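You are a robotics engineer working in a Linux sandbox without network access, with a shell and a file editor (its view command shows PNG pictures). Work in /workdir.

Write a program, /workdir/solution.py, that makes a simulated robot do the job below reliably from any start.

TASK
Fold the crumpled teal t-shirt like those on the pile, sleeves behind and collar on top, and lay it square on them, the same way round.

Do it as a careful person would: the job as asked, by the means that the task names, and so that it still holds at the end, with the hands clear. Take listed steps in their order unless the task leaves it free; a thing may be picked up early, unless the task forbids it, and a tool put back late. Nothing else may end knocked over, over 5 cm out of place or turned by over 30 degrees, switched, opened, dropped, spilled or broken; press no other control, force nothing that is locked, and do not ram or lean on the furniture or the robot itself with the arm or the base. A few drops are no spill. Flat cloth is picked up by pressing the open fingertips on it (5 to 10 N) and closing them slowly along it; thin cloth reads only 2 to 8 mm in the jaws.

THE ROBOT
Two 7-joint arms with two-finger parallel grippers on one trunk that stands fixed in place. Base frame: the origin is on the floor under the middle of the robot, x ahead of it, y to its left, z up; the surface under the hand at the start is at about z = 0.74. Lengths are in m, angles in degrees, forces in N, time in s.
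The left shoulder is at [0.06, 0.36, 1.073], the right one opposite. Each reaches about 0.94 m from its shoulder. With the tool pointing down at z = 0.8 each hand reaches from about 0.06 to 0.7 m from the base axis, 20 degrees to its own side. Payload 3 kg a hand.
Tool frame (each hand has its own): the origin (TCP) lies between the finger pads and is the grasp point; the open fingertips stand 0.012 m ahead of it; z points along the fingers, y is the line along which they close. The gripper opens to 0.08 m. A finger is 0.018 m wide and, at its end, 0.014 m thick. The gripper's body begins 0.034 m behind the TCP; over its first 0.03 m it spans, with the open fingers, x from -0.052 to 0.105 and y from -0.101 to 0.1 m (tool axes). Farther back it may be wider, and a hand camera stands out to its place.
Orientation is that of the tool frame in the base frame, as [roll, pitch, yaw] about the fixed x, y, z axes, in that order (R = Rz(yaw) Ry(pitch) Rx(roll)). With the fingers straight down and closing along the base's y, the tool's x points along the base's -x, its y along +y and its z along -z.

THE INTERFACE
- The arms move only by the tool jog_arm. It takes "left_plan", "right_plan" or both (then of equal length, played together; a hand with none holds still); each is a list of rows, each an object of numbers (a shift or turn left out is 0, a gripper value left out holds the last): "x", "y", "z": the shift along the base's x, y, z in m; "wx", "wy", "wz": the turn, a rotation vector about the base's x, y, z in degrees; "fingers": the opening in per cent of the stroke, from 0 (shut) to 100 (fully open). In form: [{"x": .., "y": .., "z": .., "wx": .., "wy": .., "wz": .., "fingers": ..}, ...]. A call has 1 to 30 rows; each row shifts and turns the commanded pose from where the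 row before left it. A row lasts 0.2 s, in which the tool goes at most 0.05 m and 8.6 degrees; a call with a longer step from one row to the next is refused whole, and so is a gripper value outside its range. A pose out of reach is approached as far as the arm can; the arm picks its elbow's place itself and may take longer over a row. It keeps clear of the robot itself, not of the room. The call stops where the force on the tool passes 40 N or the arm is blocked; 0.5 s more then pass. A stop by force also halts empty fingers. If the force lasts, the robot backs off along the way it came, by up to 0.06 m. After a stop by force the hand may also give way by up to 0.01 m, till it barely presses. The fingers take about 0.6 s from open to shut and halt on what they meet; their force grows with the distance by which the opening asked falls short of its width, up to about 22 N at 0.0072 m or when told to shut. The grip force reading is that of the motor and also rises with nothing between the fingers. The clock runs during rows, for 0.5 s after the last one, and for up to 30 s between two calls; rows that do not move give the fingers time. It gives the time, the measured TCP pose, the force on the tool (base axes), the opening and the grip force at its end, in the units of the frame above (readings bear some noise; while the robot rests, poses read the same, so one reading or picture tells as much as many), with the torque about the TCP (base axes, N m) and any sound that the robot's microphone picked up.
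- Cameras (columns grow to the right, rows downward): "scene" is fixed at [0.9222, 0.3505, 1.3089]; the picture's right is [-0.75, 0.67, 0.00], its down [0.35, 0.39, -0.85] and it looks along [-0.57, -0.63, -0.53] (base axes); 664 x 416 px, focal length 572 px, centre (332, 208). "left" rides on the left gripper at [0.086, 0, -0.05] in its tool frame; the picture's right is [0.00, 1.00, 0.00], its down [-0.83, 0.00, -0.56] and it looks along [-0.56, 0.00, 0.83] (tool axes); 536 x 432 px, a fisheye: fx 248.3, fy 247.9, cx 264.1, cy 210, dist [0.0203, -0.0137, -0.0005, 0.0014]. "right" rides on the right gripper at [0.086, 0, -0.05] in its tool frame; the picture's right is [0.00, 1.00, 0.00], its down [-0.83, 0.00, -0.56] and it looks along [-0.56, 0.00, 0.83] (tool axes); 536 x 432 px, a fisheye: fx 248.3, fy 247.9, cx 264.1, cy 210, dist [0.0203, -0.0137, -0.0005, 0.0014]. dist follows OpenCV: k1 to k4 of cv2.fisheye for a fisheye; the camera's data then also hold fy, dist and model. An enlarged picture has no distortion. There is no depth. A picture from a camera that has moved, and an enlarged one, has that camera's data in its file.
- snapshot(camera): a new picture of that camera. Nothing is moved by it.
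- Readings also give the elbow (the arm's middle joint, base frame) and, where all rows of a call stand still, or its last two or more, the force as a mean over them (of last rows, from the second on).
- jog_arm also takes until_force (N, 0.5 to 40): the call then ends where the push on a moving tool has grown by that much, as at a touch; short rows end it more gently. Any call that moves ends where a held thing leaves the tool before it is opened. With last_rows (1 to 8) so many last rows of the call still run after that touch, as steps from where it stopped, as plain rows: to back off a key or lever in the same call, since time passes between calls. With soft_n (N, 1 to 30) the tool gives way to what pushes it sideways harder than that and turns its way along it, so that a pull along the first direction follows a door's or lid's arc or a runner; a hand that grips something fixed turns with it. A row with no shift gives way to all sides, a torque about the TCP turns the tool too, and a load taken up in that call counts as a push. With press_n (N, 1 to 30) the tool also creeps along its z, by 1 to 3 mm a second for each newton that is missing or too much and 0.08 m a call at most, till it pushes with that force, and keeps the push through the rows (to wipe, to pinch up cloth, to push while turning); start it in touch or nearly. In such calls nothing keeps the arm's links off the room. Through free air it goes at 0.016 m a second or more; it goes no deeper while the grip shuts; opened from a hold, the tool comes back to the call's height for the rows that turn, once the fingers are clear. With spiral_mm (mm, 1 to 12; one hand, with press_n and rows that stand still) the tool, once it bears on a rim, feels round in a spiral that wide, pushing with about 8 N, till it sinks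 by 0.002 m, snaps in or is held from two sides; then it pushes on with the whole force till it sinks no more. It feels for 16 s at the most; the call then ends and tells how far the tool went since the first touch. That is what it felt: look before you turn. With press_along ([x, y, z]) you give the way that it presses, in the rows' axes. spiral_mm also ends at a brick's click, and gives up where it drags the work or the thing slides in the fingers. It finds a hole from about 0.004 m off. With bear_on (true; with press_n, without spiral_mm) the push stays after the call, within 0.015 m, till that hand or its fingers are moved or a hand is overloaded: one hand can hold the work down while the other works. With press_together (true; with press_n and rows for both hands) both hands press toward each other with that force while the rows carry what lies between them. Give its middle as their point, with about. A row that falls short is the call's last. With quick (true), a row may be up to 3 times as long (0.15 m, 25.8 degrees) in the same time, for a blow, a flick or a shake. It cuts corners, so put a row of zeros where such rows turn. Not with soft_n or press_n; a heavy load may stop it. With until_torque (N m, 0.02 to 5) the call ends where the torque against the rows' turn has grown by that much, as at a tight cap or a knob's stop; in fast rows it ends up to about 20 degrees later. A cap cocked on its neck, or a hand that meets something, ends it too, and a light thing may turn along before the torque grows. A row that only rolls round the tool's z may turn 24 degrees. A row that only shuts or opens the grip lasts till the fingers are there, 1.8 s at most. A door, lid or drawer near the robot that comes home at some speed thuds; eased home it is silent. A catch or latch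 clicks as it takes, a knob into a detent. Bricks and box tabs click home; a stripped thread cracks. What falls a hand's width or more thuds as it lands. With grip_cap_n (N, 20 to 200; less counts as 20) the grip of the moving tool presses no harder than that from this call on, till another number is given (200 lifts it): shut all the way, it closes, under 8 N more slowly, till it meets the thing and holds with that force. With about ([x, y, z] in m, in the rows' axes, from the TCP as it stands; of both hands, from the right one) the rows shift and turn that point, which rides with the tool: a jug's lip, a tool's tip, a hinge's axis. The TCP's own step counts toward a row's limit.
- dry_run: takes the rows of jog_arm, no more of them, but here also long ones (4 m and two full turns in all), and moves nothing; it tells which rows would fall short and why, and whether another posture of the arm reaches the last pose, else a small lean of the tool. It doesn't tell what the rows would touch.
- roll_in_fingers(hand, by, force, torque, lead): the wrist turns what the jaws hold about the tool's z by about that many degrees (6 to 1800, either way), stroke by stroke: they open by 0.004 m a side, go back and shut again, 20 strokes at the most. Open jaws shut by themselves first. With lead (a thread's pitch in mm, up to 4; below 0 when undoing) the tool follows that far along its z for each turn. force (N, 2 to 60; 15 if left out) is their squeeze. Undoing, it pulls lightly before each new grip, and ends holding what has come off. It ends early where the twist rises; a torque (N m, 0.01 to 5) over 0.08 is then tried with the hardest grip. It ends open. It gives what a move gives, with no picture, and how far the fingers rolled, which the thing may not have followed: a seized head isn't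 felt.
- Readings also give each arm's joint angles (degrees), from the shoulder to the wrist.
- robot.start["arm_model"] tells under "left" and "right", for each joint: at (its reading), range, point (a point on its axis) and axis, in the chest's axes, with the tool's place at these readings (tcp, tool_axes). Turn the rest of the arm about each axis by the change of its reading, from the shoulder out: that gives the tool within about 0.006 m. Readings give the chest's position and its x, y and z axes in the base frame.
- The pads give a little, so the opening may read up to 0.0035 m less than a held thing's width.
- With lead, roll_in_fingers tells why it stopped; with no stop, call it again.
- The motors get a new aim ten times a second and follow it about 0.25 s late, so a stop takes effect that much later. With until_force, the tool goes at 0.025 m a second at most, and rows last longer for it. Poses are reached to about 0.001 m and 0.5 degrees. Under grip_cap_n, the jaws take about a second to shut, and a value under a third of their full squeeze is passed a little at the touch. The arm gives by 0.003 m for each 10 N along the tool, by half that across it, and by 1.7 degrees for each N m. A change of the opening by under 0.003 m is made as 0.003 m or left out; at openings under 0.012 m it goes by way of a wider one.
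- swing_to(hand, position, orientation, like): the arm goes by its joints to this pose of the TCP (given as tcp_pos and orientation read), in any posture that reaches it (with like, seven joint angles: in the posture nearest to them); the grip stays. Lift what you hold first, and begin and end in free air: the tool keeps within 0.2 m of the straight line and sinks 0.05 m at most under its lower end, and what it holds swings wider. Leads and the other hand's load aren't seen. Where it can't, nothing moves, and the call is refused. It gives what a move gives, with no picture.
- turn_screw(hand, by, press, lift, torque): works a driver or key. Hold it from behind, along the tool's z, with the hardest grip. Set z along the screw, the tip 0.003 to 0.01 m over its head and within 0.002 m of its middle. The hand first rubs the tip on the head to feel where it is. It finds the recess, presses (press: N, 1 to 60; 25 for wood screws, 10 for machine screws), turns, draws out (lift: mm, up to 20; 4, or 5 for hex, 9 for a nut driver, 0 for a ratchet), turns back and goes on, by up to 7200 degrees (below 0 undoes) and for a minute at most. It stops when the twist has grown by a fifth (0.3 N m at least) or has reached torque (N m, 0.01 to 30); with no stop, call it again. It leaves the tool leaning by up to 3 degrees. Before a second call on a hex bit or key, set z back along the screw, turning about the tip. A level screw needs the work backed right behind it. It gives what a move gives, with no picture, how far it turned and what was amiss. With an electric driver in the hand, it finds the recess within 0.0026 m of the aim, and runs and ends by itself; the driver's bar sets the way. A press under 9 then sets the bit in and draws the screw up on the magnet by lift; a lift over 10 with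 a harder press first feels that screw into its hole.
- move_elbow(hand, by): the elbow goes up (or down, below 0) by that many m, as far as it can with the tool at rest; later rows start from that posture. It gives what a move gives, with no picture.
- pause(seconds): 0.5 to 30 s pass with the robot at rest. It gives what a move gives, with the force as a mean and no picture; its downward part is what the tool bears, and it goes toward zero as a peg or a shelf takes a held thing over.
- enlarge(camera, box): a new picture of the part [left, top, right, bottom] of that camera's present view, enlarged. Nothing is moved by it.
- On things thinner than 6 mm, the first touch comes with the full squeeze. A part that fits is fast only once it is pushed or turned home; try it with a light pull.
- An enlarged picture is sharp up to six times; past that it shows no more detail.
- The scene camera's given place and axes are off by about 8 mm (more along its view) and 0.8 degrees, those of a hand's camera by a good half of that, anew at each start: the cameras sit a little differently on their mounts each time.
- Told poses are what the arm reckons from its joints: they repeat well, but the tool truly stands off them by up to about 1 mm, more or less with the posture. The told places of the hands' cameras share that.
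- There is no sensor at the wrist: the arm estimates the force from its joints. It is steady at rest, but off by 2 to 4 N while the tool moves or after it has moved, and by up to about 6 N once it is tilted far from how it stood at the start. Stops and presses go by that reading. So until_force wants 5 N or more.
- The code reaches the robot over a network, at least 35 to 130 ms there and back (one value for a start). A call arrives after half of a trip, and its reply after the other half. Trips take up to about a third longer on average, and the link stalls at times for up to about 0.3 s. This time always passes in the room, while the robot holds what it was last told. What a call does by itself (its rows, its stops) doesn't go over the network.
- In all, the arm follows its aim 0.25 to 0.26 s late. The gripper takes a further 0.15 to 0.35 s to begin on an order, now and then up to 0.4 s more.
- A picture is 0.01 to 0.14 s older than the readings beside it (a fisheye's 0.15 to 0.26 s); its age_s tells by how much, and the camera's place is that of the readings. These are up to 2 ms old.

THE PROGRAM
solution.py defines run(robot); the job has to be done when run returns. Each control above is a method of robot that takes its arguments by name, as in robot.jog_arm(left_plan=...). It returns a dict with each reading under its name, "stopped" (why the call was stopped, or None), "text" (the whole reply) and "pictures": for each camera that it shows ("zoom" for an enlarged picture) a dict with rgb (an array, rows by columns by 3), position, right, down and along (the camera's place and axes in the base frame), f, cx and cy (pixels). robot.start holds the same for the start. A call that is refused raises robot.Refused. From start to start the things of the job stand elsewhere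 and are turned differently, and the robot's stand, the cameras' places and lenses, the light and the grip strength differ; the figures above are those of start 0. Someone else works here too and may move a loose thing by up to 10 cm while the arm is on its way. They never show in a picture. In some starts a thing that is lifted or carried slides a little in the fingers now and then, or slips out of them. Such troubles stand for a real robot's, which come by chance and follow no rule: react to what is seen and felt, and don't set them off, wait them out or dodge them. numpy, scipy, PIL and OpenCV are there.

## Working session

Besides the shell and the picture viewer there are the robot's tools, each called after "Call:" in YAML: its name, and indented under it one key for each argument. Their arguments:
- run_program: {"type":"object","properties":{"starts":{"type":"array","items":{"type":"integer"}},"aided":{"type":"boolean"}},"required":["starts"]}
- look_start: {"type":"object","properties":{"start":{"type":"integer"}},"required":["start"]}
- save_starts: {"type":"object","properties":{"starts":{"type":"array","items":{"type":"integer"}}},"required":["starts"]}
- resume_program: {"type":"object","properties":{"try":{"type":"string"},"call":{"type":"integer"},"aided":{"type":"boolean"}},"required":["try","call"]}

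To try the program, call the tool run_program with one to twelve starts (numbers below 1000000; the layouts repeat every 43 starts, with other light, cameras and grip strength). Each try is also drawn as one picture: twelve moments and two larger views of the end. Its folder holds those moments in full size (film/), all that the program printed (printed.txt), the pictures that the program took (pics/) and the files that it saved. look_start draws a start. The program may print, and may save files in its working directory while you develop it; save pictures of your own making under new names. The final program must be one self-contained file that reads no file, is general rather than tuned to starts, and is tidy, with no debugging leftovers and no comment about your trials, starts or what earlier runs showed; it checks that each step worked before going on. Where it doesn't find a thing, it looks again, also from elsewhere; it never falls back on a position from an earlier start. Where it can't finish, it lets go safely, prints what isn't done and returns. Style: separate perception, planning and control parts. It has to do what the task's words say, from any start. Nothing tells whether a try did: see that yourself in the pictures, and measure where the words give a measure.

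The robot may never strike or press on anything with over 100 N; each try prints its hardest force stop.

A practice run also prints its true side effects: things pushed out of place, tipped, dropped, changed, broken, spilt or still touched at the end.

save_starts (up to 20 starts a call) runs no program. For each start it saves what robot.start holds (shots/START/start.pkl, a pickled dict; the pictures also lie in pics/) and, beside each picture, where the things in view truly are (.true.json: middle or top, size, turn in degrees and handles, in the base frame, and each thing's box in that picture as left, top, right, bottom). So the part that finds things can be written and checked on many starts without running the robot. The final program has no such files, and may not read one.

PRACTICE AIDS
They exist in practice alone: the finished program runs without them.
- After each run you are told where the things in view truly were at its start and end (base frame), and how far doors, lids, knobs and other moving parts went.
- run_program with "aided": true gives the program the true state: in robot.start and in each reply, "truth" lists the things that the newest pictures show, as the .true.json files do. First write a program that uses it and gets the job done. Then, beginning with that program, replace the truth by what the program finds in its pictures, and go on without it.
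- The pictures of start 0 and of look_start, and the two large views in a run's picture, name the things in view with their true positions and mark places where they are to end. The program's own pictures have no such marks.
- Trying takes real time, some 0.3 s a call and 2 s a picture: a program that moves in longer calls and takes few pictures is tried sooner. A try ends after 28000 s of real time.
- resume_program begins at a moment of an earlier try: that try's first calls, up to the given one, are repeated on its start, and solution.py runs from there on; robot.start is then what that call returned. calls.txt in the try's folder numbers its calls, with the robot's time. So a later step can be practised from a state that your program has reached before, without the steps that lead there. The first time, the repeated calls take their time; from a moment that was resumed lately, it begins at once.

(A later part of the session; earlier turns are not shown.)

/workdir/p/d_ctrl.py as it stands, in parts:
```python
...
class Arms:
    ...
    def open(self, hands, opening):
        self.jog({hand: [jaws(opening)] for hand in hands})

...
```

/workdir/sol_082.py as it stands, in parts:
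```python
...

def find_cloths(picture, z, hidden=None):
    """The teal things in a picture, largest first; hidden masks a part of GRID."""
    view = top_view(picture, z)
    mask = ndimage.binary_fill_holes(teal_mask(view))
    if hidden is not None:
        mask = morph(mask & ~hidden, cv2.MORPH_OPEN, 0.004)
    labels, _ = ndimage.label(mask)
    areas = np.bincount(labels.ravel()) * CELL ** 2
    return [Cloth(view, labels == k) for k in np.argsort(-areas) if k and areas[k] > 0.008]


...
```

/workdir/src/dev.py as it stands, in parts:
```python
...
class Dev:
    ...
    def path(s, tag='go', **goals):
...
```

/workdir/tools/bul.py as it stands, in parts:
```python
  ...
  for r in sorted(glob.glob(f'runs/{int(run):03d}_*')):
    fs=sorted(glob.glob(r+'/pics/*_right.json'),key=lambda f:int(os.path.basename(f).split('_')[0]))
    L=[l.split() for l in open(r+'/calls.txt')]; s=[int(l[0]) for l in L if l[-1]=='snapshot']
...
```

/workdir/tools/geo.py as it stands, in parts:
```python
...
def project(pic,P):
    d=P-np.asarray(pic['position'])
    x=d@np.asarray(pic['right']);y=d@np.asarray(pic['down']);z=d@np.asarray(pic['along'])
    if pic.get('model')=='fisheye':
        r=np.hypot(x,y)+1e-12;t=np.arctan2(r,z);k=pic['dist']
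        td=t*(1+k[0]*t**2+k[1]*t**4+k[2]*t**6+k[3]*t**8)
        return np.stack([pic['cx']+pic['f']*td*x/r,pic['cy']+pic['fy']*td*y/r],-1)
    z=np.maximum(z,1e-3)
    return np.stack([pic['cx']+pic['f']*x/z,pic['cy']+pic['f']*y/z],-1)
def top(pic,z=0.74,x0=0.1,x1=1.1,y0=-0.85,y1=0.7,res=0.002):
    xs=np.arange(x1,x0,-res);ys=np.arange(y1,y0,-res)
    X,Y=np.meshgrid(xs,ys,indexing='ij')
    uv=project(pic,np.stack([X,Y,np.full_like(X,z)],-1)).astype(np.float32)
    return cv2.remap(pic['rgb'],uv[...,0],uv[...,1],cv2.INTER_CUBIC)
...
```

```bash
cd /workdir && COLS=6 python3 tools/fin2.py 82 320 | cut -c1-62; python3 - <<'EOF'
import cv2,glob,numpy as np
rs=sorted(glob.glob('runs/082_*'),key=lambda r:int(r.split('start')[1]))
ims=[]
for r in rs:
    f=cv2.imread(r+'/film.png'); a=cv2.resize(f[600:1000,0:640],(480,300),interpolation=cv2.INTER_AREA)
    cv2.putText(a,r.split('start')[1],(400,16),0,0.6,(0,255,255),2); ims.append(a)
cv2.imwrite('view/b.png',np.vstack([np.hstack(ims[i:i+4]) for i in (0,4,8)]))
EOF
```

```text
082_start251 20 size [0.234 0.194] yaw 0.0 bulge 0.008 | The s
082_start252 44 size [0.224 0.188] yaw 0.0 bulge 0.006 | This 
082_start253 20 size [0.228 0.192] yaw -2.3 bulge 0.007 | The 
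082_start254 20 size [0.225 0.184] yaw -2.3 bulge 0.007 | The 
082_start255 20 size [0.241 0.18 ] yaw -5.1 bulge 0.006 | The 
082_start256 20 size [0.224 0.176] yaw 0.0 bulge 0.002 | The s
082_start257 39 size [0.219 0.176] yaw -1.2 bulge 0.005 | This
082_start1000 19 size [0.224 0.178] yaw -2.4 bulge 0.004 | The
082_start5021 20 size [0.235 0.193] yaw -3.4 bulge 0.005 | The
082_start31337 19 size [0.23  0.176] yaw -2.3 bulge 0.006 | Th
082_start77777 20 size [0.224 0.182] yaw 0.0 bulge 0.006 | The
082_start424242 21 size [0.217 0.195] yaw -1.2 bulge 0.007 | T
```

View /workdir/view/a.png

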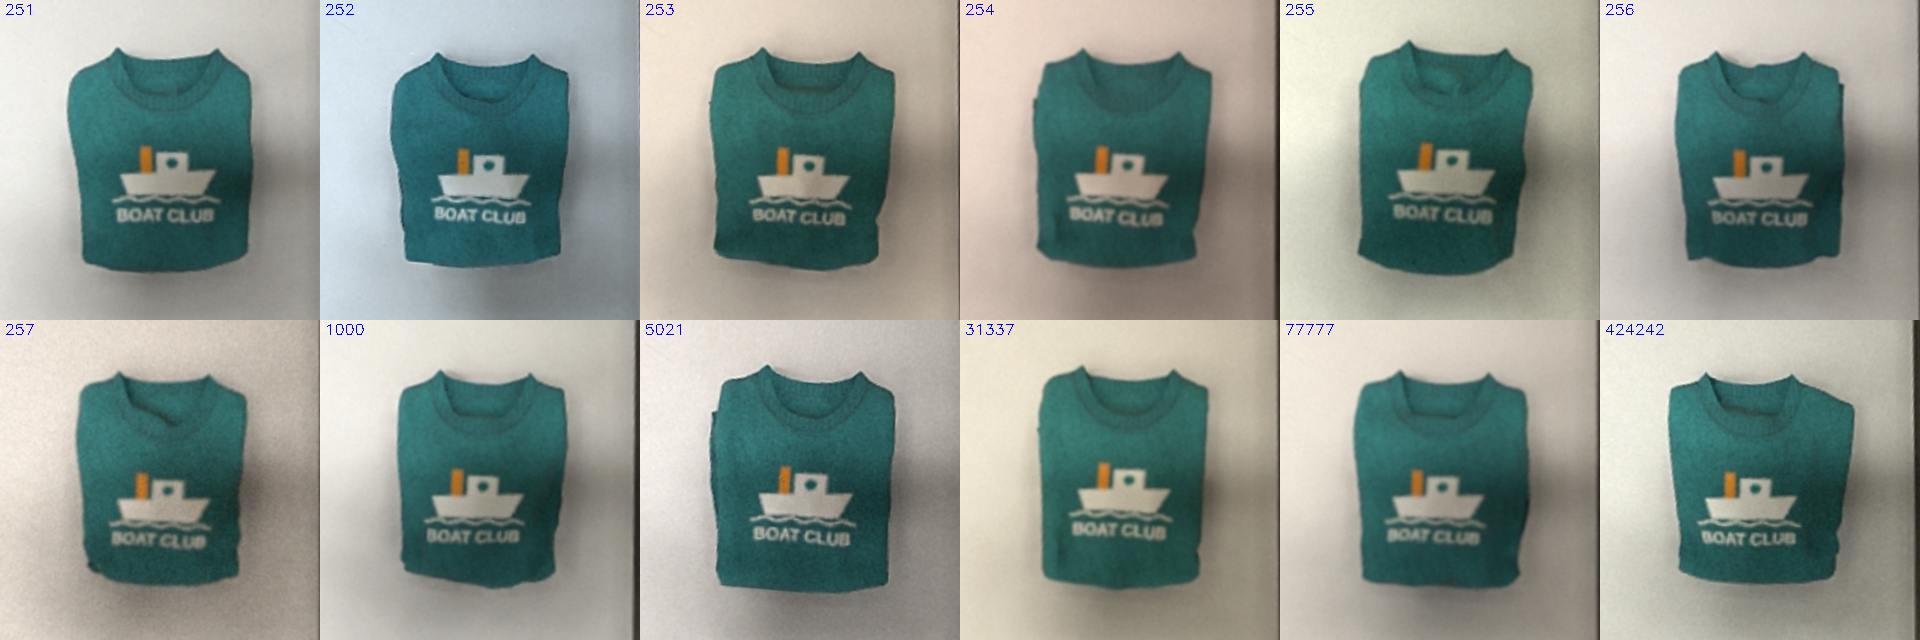

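View /workdir/view/b.png

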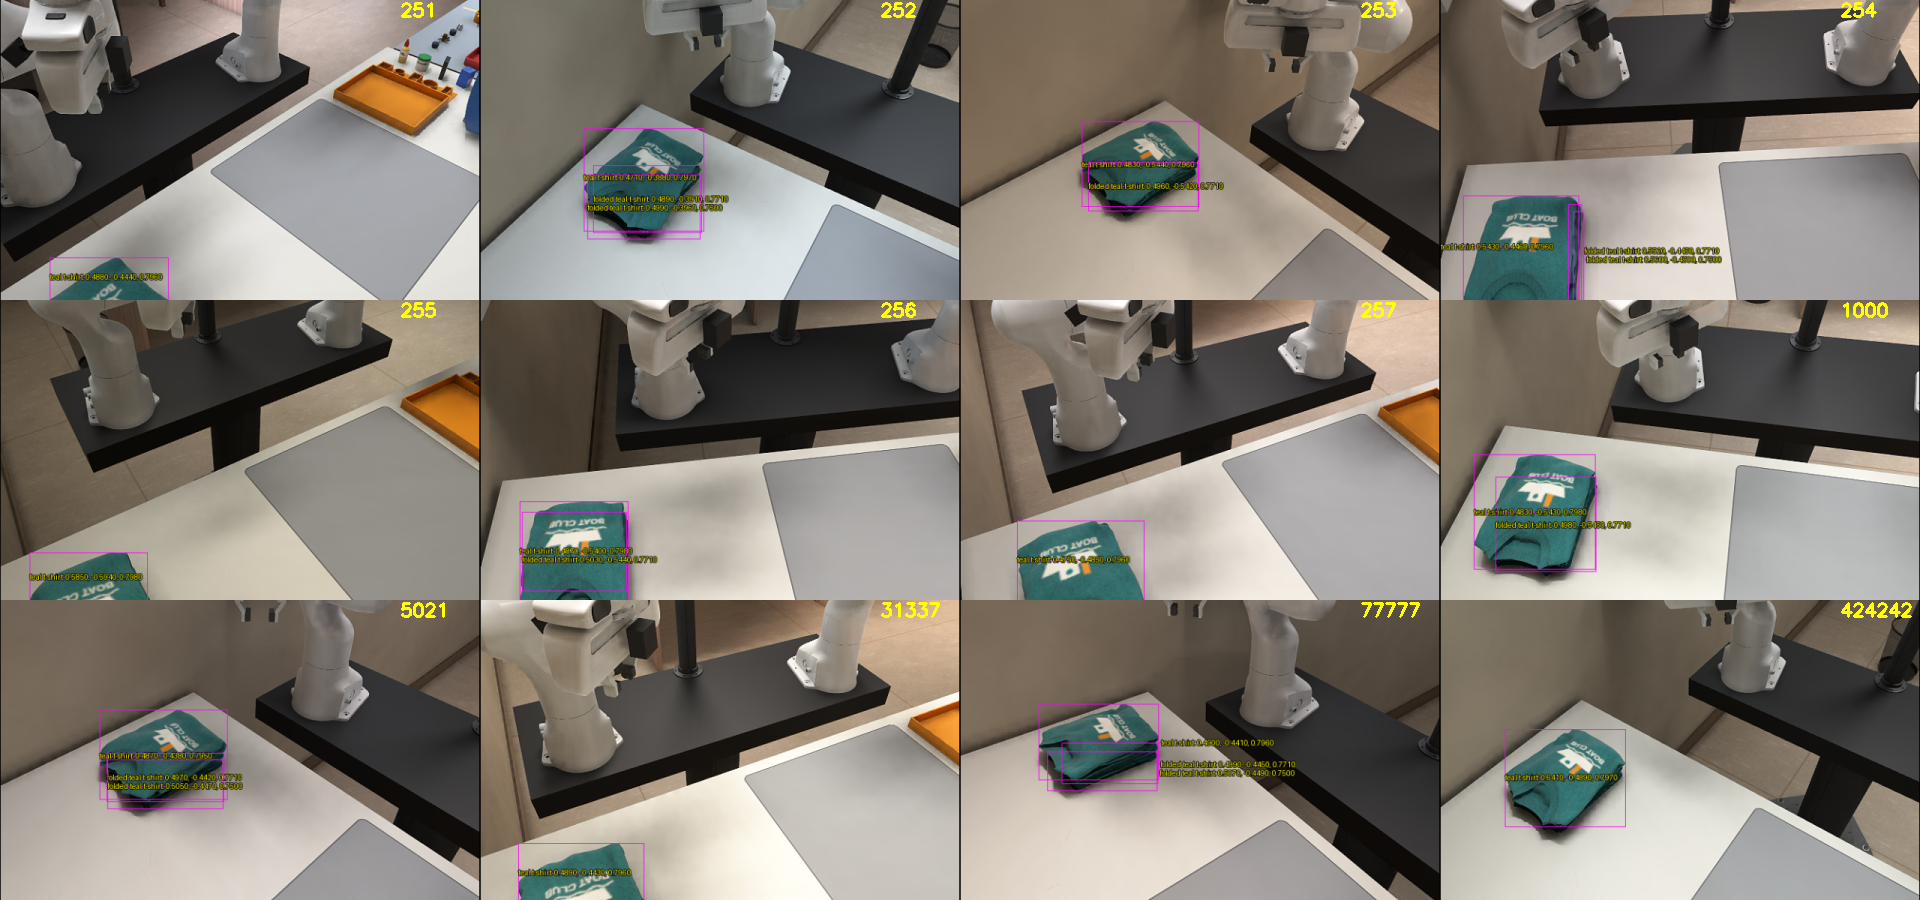

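Call:
run_program:
  starts: [301,308,311,314,317,320,324,326,328,331,335,336]
  aided: false

```text
start 301: the program ran to its end; ended at 369 s after 148 calls; force stops 0; side effects: none; picture: runs/083_start301/film.png
truly, at the start (base frame, m): teal t-shirt middle [0.705, -0.154, 0.766], its own corners (two of the hem, then the upper outer ends) [[0.657, -0.259, 0.742], [0.633, -0.086, 0.747], [0.692, -0.114, 0.741], [0.703, -0.2, 0.741]], the middle of its top edge [0.715, -0.084, 0.751], 22% lying open; folded teal t-shirt middle [0.65, -0.447, 0.771], turned -89.0 degrees; folded teal t-shirt middle [0.66, -0.443, 0.75], turned -91.0 degrees
truly, at the end (base frame, m): teal t-shirt middle [0.632, -0.438, 0.798], its own corners (two of the hem, then the upper outer ends) [[0.717, -0.403, 0.788], [0.676, -0.473, 0.783], [0.674, -0.45, 0.786], [0.69, -0.412, 0.792]], the middle of its top edge [0.754, -0.448, 0.783], 27% lying open
The shirt lies folded on the pile.

start 308: the program ran to its end; ended at 1469 s after 577 calls; force stops 0; side effects: none; picture: runs/083_start308/film.png
truly, at the start (base frame, m): teal t-shirt middle [0.699, -0.203, 0.766], its own corners (two of the hem, then the upper outer ends) [[0.688, -0.318, 0.742], [0.609, -0.163, 0.747], [0.673, -0.17, 0.741], [0.712, -0.248, 0.741]], the middle of its top edge [0.685, -0.134, 0.751], 22% lying open; folded teal t-shirt middle [0.65, -0.497, 0.771], turned -89.0 degrees; folded teal t-shirt middle [0.66, -0.493, 0.75], turned -91.0 degrees
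truly, at the end (base frame, m): teal t-shirt middle [0.626, -0.489, 0.797], its own corners (two of the hem, then the upper outer ends) [[0.699, -0.457, 0.785], [0.675, -0.522, 0.783], [0.664, -0.487, 0.793], [0.686, -0.447, 0.793]], the middle of its top edge [0.746, -0.495, 0.783], 27% lying open; shaft oiler middle [0.505, 0.688, 0.781], turned -97.0 degrees
This go failed: a part of the shirt sticks out.
This go failed: a part of the shirt sticks out.
The shirt lies folded on the pile.

start 311: the program ran to its end; ended at 408 s after 156 calls; force stops 0; side effects: none; picture: runs/083_start311/film.png
truly, at the start (base frame, m): teal t-shirt middle [0.608, -0.297, 0.766], its own corners (two of the hem, then the upper outer ends) [[0.576, -0.407, 0.742], [0.528, -0.239, 0.747], [0.59, -0.259, 0.741], [0.612, -0.343, 0.741]], the middle of its top edge [0.608, -0.226, 0.751], 22% lying open; folded teal t-shirt middle [0.55, -0.597, 0.771], turned -89.0 degrees; folded teal t-shirt middle [0.56, -0.593, 0.75], turned -91.0 degrees
truly, at the end (base frame, m): teal t-shirt middle [0.537, -0.592, 0.797], its own corners (two of the hem, then the upper outer ends) [[0.625, -0.554, 0.784], [0.611, -0.627, 0.784], [0.586, -0.601, 0.783], [0.588, -0.576, 0.787]], the middle of its top edge [0.653, -0.589, 0.783], 27% lying open; shaft oiler middle [0.405, 0.588, 0.781], turned -97.0 degrees; grease pot middle [0.473, 0.588, 0.763], turned -83.0 degrees; cell tester middle [0.541, 0.588, 0.772], turned -76.0 degrees; receiver battery middle [0.609, 0.588, 0.768], turned -104.0 degrees
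The shirt lies folded on the pile.

start 314: the program ran to its end; ended at 863 s after 347 calls; force stops 0; side effects: none; picture: runs/083_start314/film.png
truly, at the start (base frame, m): teal t-shirt middle [0.732, -0.153, 0.766], its own corners (two of the hem, then the upper outer ends) [[0.665, -0.246, 0.742], [0.675, -0.072, 0.747], [0.728, -0.111, 0.741], [0.721, -0.198, 0.741]], the middle of its top edge [0.756, -0.086, 0.751], 22% lying open; folded teal t-shirt middle [0.7, -0.447, 0.771], turned -89.0 degrees; folded teal t-shirt middle [0.71, -0.443, 0.75], turned -91.0 degrees
truly, at the end (base frame, m): teal t-shirt middle [0.679, -0.442, 0.799], its own corners (two of the hem, then the upper outer ends) [[0.746, -0.42, 0.796], [0.736, -0.494, 0.784], [0.729, -0.424, 0.788], [0.734, -0.397, 0.797]], the middle of its top edge [0.801, -0.44, 0.79], 25% lying open
This go failed: the left arm fell short.
Spreading the shirt anew: the right arm fell short.
Spreading the shirt anew: the right arm fell short.
Letting go: the left arm fell short.
The shirt lies folded on the pile.

start 317: the program ran to its end; ended at 356 s after 149 calls; force stops 0; side effects: none; picture: runs/083_start317/film.png
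truly, at the start (base frame, m): teal t-shirt middle [0.725, -0.099, 0.766], its own corners (two of the hem, then the upper outer ends) [[0.666, -0.197, 0.742], [0.66, -0.023, 0.747], [0.716, -0.057, 0.741], [0.718, -0.144, 0.741]], the middle of its top edge [0.742, -0.03, 0.751], 22% lying open; folded teal t-shirt middle [0.65, -0.397, 0.771], turned -89.0 degrees; folded teal t-shirt middle [0.66, -0.393, 0.75], turned -91.0 degrees
truly, at the end (base frame, m): teal t-shirt middle [0.631, -0.393, 0.797], its own corners (two of the hem, then the upper outer ends) [[0.7, -0.365, 0.796], [0.672, -0.452, 0.794], [0.681, -0.406, 0.782], [0.685, -0.366, 0.79]], the middle of its top edge [0.753, -0.397, 0.783], 28% lying open; folded teal t-shirt middle [0.647, -0.393, 0.771], turned -92.0 degrees
The shirt lies folded on the pile.

start 320: the program ran to its end; ended at 436 s after 165 calls; force stops 0; side effects: none; picture: runs/083_start320/film.png
truly, at the start (base frame, m): teal t-shirt middle [0.628, -0.308, 0.766], its own corners (two of the hem, then the upper outer ends) [[0.56, -0.4, 0.742], [0.571, -0.227, 0.747], [0.623, -0.266, 0.741], [0.616, -0.352, 0.741]], the middle of its top edge [0.652, -0.241, 0.751], 22% lying open; folded teal t-shirt middle [0.65, -0.597, 0.771], turned -89.0 degrees; folded teal t-shirt middle [0.66, -0.593, 0.75], turned -91.0 degrees
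truly, at the end (base frame, m): teal t-shirt middle [0.633, -0.595, 0.796], its own corners (two of the hem, then the upper outer ends) [[0.698, -0.534, 0.786], [0.716, -0.647, 0.792], [0.689, -0.614, 0.792], [0.68, -0.578, 0.795]], the middle of its top edge [0.75, -0.596, 0.783], 29% lying open; shaft oiler middle [0.505, 0.588, 0.781], turned -97.0 degrees; grease pot middle [0.573, 0.588, 0.763], turned -83.0 degrees
The shirt lies folded on the pile.

start 324: the program ran to its end; ended at 1062 s after 427 calls; force stops 1, the hardest at 40 N; side effects: none; picture: runs/083_start324/film.png
truly, at the start (base frame, m): teal t-shirt middle [0.739, -0.07, 0.766], its own corners (two of the hem, then the upper outer ends) [[0.716, -0.183, 0.742], [0.654, -0.02, 0.747], [0.718, -0.034, 0.741], [0.747, -0.116, 0.741]], the middle of its top edge [0.733, 0.001, 0.751], 22% lying open; folded teal t-shirt middle [0.7, -0.397, 0.771], turned -89.0 degrees; folded teal t-shirt middle [0.71, -0.393, 0.75], turned -91.0 degrees
truly, at the end (base frame, m): teal t-shirt middle [0.68, -0.389, 0.798], its own corners (two of the hem, then the upper outer ends) [[0.734, -0.341, 0.791], [0.729, -0.445, 0.784], [0.729, -0.406, 0.782], [0.726, -0.354, 0.79]], the middle of its top edge [0.799, -0.4, 0.783], 27% lying open
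This go failed: the left arm fell short.
Spreading the shirt anew: stopped in row 5 (right hand): the force on the tool passed its limit at 40 N (the readings are from after the stop); the commanded pose is now the measured one.
The shirt lies folded on the pile.

start 326: the program ran to its end; ended at 404 s after 156 calls; force stops 0; side effects: none; picture: runs/083_start326/film.png
truly, at the start (base frame, m): teal t-shirt middle [0.692, -0.257, 0.766], its own corners (two of the hem, then the upper outer ends) [[0.675, -0.37, 0.742], [0.605, -0.211, 0.747], [0.669, -0.222, 0.741], [0.703, -0.302, 0.741]], the middle of its top edge [0.683, -0.186, 0.751], 22% lying open; folded teal t-shirt middle [0.6, -0.547, 0.771], turned -89.0 degrees; folded teal t-shirt middle [0.61, -0.543, 0.75], turned -91.0 degrees
truly, at the end (base frame, m): teal t-shirt middle [0.587, -0.544, 0.798], its own corners (two of the hem, then the upper outer ends) [[0.68, -0.509, 0.783], [0.649, -0.589, 0.783], [0.637, -0.555, 0.795], [0.636, -0.526, 0.805]], the middle of its top edge [0.707, -0.56, 0.796], 25% lying open; shaft oiler middle [0.455, 0.638, 0.781], turned -97.0 degrees; grease pot middle [0.523, 0.638, 0.763], turned -83.0 degrees
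The shirt lies folded on the pile.

start 328: the program ran to its end; ended at 387 s after 148 calls; force stops 0; side effects: none; picture: runs/083_start328/film.png
truly, at the start (base frame, m): teal t-shirt middle [0.443, -0.282, 0.766], its own corners (two of the hem, then the upper outer ends) [[0.389, -0.383, 0.742], [0.377, -0.209, 0.747], [0.433, -0.241, 0.741], [0.438, -0.328, 0.741]], the middle of its top edge [0.458, -0.213, 0.751], 22% lying open; folded teal t-shirt middle [0.45, -0.547, 0.771], turned -89.0 degrees; folded teal t-shirt middle [0.46, -0.543, 0.75], turned -91.0 degrees
truly, at the end (base frame, m): teal t-shirt middle [0.428, -0.538, 0.797], its own corners (two of the hem, then the upper outer ends) [[0.503, -0.507, 0.792], [0.463, -0.608, 0.784], [0.481, -0.57, 0.786], [0.484, -0.517, 0.786]], the middle of its top edge [0.552, -0.544, 0.783], 28% lying open; shaft oiler middle [0.305, 0.638, 0.781], turned -97.0 degrees; grease pot middle [0.373, 0.638, 0.763], turned -83.0 degrees; cell tester middle [0.441, 0.638, 0.772], turned -76.0 degrees; folded teal t-shirt middle [0.449, -0.542, 0.771], turned -93.0 degrees; receiver battery middle [0.509, 0.638, 0.768], turned -104.0 degrees; folded teal t-shirt middle [0.455, -0.546, 0.75], turned -93.0 degrees
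The shirt lies folded on the pile.

start 331: the program ran to its end; ended at 368 s after 149 calls; force stops 0; side effects: none; picture: runs/083_start331/film.png
truly, at the start (base frame, m): teal t-shirt middle [0.617, -0.095, 0.766], its own corners (two of the hem, then the upper outer ends) [[0.59, -0.206, 0.742], [0.535, -0.041, 0.747], [0.598, -0.057, 0.741], [0.624, -0.14, 0.741]], the middle of its top edge [0.615, -0.024, 0.751], 22% lying open; folded teal t-shirt middle [0.6, -0.397, 0.771], turned -89.0 degrees; folded teal t-shirt middle [0.61, -0.393, 0.75], turned -91.0 degrees
truly, at the end (base frame, m): teal t-shirt middle [0.582, -0.389, 0.796], its own corners (two of the hem, then the upper outer ends) [[0.665, -0.326, 0.787], [0.619, -0.437, 0.798], [0.614, -0.393, 0.794], [0.623, -0.365, 0.786]], the middle of its top edge [0.7, -0.4, 0.783], 28% lying open; folded teal t-shirt middle [0.597, -0.395, 0.771], turned -93.0 degrees; folded teal t-shirt middle [0.604, -0.4, 0.75], turned -94.0 degrees
The shirt lies folded on the pile.

start 335: the program ran to its end; ended at 424 s after 165 calls; force stops 0; side effects: none; picture: runs/083_start335/film.png
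truly, at the start (base frame, m): teal t-shirt middle [0.765, -0.263, 0.766], its own corners (two of the hem, then the upper outer ends) [[0.68, -0.341, 0.742], [0.725, -0.173, 0.747], [0.769, -0.221, 0.741], [0.745, -0.305, 0.741]], the middle of its top edge [0.802, -0.203, 0.751], 22% lying open; folded teal t-shirt middle [0.7, -0.547, 0.771], turned -89.0 degrees; folded teal t-shirt middle [0.71, -0.543, 0.75], turned -91.0 degrees
truly, at the end (base frame, m): teal t-shirt middle [0.683, -0.547, 0.796], its own corners (two of the hem, then the upper outer ends) [[0.759, -0.525, 0.788], [0.751, -0.579, 0.787], [0.743, -0.557, 0.783], [0.726, -0.515, 0.799]], the middle of its top edge [0.799, -0.549, 0.783], 28% lying open; shaft oiler middle [0.555, 0.638, 0.781], turned -97.0 degrees
The shirt lies folded on the pile.

start 336: the program ran to its end; ended at 1397 s after 546 calls; force stops 1, the hardest at 40 N; side effects: none; picture: runs/083_start336/film.png
truly, at the start (base frame, m): teal t-shirt middle [0.428, -0.154, 0.766], its own corners (two of the hem, then the upper outer ends) [[0.339, -0.227, 0.742], [0.394, -0.061, 0.747], [0.434, -0.112, 0.741], [0.406, -0.195, 0.741]], the middle of its top edge [0.468, -0.096, 0.751], 22% lying open; folded teal t-shirt middle [0.45, -0.447, 0.771], turned -89.0 degrees; folded teal t-shirt middle [0.46, -0.443, 0.75], turned -91.0 degrees
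truly, at the end (base frame, m): teal t-shirt middle [0.419, -0.443, 0.798], its own corners (two of the hem, then the upper outer ends) [[0.458, -0.42, 0.783], [0.449, -0.459, 0.785], [0.476, -0.473, 0.783], [0.465, -0.424, 0.793]], the middle of its top edge [0.548, -0.441, 0.8], 26% lying open; folded teal t-shirt middle [0.441, -0.442, 0.771], turned -92.0 degrees; folded teal t-shirt middle [0.45, -0.447, 0.75], turned -93.0 degrees
This go failed: the sides are not straight and even.
This go failed: stopped in row 18 (right hand): the force on the tool passed its limit at 40 N (the readings are from after the stop); the commanded pose is now the measured one.
The shirt lies folded on the pile.
```

```bash
cd /workdir && COLS=6 python3 tools/fin2.py 83 320 | cut -c1-62; python3 - <<'EOF'
for st in (314,324,336):
    L=[l.split() for l in open(f'/workdir/runs/083_start{st}/calls.txt')]
    s=[int(l[0]) for l in L if l[-1]=='snapshot']
    print(st,' '.join(f'{k+1}@{s[k]}+{s[k+1]-s[k]}' for k in range(5,len(s)-1)))
EOF
```

```text
083_start301 19 size [0.234 0.179] yaw -2.3 bulge 0.006 | The 
083_start308 58 size [0.222 0.186] yaw 0.0 bulge 0.006 | This 
083_start311 20 size [0.224 0.184] yaw -0.0 bulge 0.008 | The 
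083_start314 34 size [0.22  0.169] yaw -1.9 bulge 0.003 | This
083_start317 19 size [0.237 0.194] yaw -2.2 bulge 0.006 | The 
083_start320 21 size [0.23  0.198] yaw 0.0 bulge 0.004 | The s
083_start324 39 size [0.23  0.189] yaw -2.2 bulge 0.006 | This
083_start326 20 size [0.225 0.174] yaw -2.5 bulge 0.004 | The 
083_start328 19 size [0.238 0.19 ] yaw 0.0 bulge 0.01 | The sh
083_start331 19 size [0.229 0.192] yaw -1.4 bulge 0.007 | The 
083_start335 21 size [0.22 0.19] yaw 0.0 bulge 0.004 | The shi
083_start336 51 size [0.237 0.171] yaw -2.1 bulge 0.005 | This
314 6@19+12 7@31+14 8@45+17 9@62+16 10@78+12 11@90+15 12@105+12 13@117+14 14@131+17 15@148+16 16@164+16 17@180+11 18@191+11 19@202+12 20@214+14 21@228+17 22@245+16 23@261+12 24@273+14 25@287+3 26@290+8 27@298+8 28@306+3 29@309+16 30@325+8 31@333+8 32@341+3
324 6@19+12 7@31+14 8@45+17 9@62+16 10@78+12 11@90+15 12@105+12 13@117+14 14@131+17 15@148+12 16@160+14 17@174+15 18@189+12 19@201+14 20@215+16 21@231+16 22@247+14 23@261+16 24@277+16 25@293+16 26@309+16 27@325+16 28@341+12 29@353+14 30@367+3 31@370+8 32@378+8 33@386+3 34@389+16 35@405+8 36@413+8 37@421+3
336 6@20+12 7@32+14 8@46+17 9@63+16 10@79+12 11@91+14 12@105+6 13@111+12 14@123+14 15@137+17 16@154+16 17@170+14 18@184+16 19@200+16 20@216+12 21@228+14 22@242+3 23@245+8 24@253+3 25@256+18 26@274+11 27@285+8 28@293+8 29@301+3 30@304+12 31@316+14 32@330+17 33@347+12 34@359+14 35@373+17 36@390+16 37@406+14 38@420+16 39@436+16 40@452+16 41@468+12 42@480+14 43@494+3 44@497+8 45@505+8 46@513+3 47@516+16 48@532+8 49@540+3
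```

View /workdir/view/a.png

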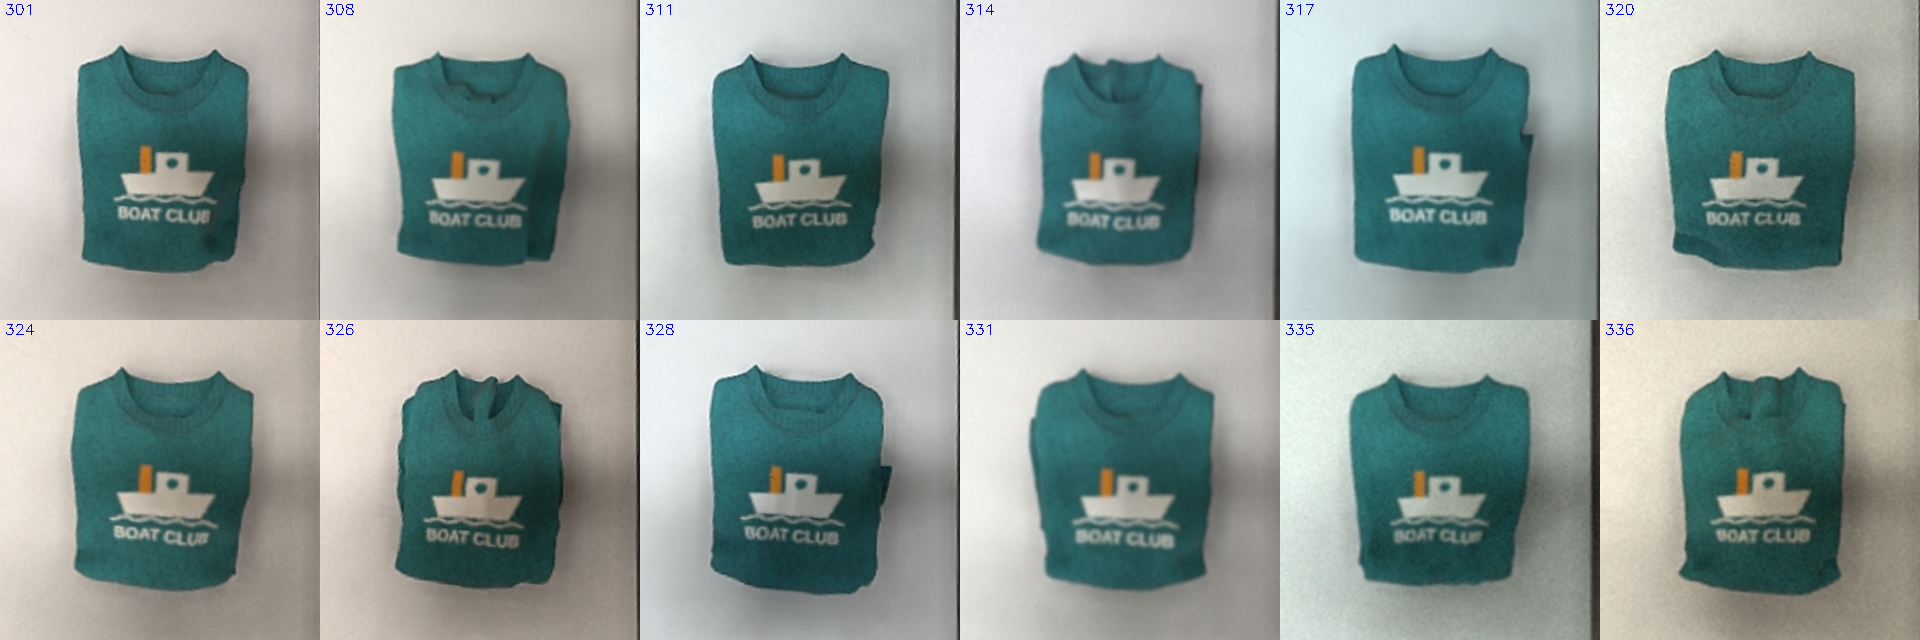

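```bash
cd /workdir && cat > tools/strips.py <<'EOF'
import sys,glob,os,json,cv2,numpy as np
sys.path.insert(0,'tools')
from geo import *
G={}; exec(open('sol_082.py').read(),G)
def load(f):
    pic=json.load(open(f)); pic={k:(np.array(v) if isinstance(v,list) else v) for k,v in pic.items()}
    pic['rgb']=cv2.imread(f[:-4]+'png')[...,::-1].copy(); return pic
rows=[]
for a in sys.argv[1:]:
    r='runs/'+a
    fs=sorted(glob.glob(r+'/pics/*_right.json'),key=lambda f:int(os.path.basename(f).split('_')[0]))
    L=[l.split() for l in open(r+'/calls.txt')]; s=[int(l[0]) for l in L if l[-1]=='snapshot']
    k=max(k for k in range(1,len(s)) if s[k]-s[k-1]>=14)+1
    j=max(j for j in range(1,k-1) if s[j]-s[j-1]>=14)+1
    col=[]
    for f in (fs[j-2],fs[j-1],fs[j],fs[k]):
        pic=load(f); z=0.75 if f!=fs[k] else 0.795
        c=G['find_cloths'](pic,z); c=min(c,key=lambda c:np.linalg.norm(c.middle-pic['position'][:2]))
        x=c.rim[:,0].max(); y=c.print_middle[1]
        im=top(pic,z,x-0.23,x+0.02,y-0.14,y+0.14,0.001)[:250,:280,::-1]
        im=np.clip(im*(235/max(np.percentile(im.max(2),90),60)),0,255).astype(np.uint8).copy()
        cv2.putText(im,a[9:],(4,14),0,0.5,(255,0,0),1); col.append(im)
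    rows.append(np.vstack(col))
cv2.imwrite('view/a.png',np.hstack(rows))
EOF
python3 tools/strips.py 083_start326 083_start314 083_start336 083_start308 082_start256 081_start249 083_start320
```

```text
(no output)
```

View /workdir/view/a.png

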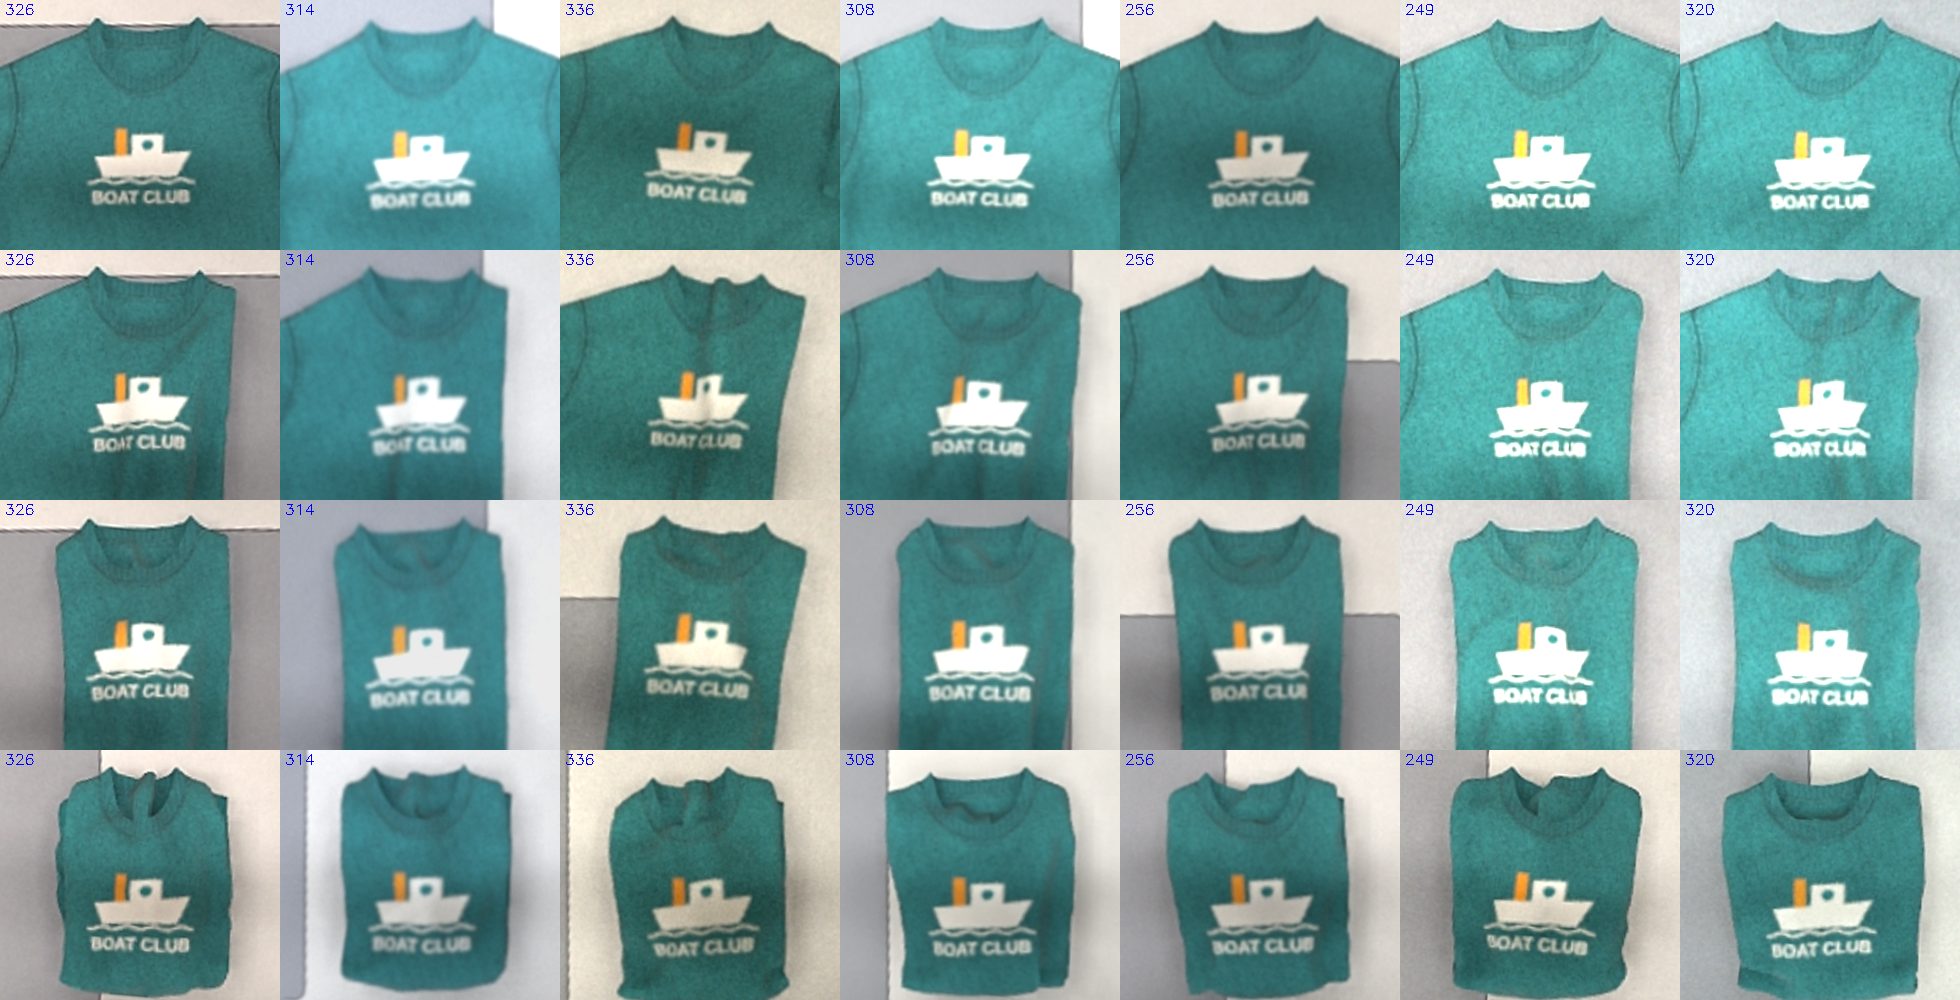

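```bash
cd /workdir && ls && cmp solution.py sol_082.py && echo same && wc -l solution.py p/*.py && cat clean.sh build.sh
```

```text
__pycache__
build.sh
clean.sh
exp.py
exp0.py
exp_b.py
exp_b2.py
exp_b3.py
exp_c0.py
exp_c1.py
exp_c2.py
exp_c3.py
exp_c4.py
exp_c5.py
exp_d.py
exp_e1.py
exp_e2.py
exp_e3.py
exp_e4.py
exp_full.py
exp_h.py
exp_m.py
exp_n.py
exp_p.py
exp_r.py
exp_t.py
p
p_old
p_old2
p_old3
p_old4
p_old5
p_old6
pics
runs
shots
sol_072.py
sol_078.py
sol_081.py
sol_082.py
solution.py
src
start0
tools
v.sh
view
same
 1008 solution.py
   61 p/a_head.py
  215 p/b_perc.py
  333 p/c_plan.py
  132 p/d_ctrl.py
  286 p/e_job.py
   30 p/z_dbg.py
 2065 total
cat p/a_head.py p/b_perc.py p/c_plan.py p/d_ctrl.py p/e_job.py | grep -v '#DBG' > solution.py && python3 -m py_compile solution.py
cat p/a_head.py p/b_perc.py p/c_plan.py p/d_ctrl.py p/e_job.py p/z_dbg.py $1 > solution.py && python3 -m py_compile solution.py
```

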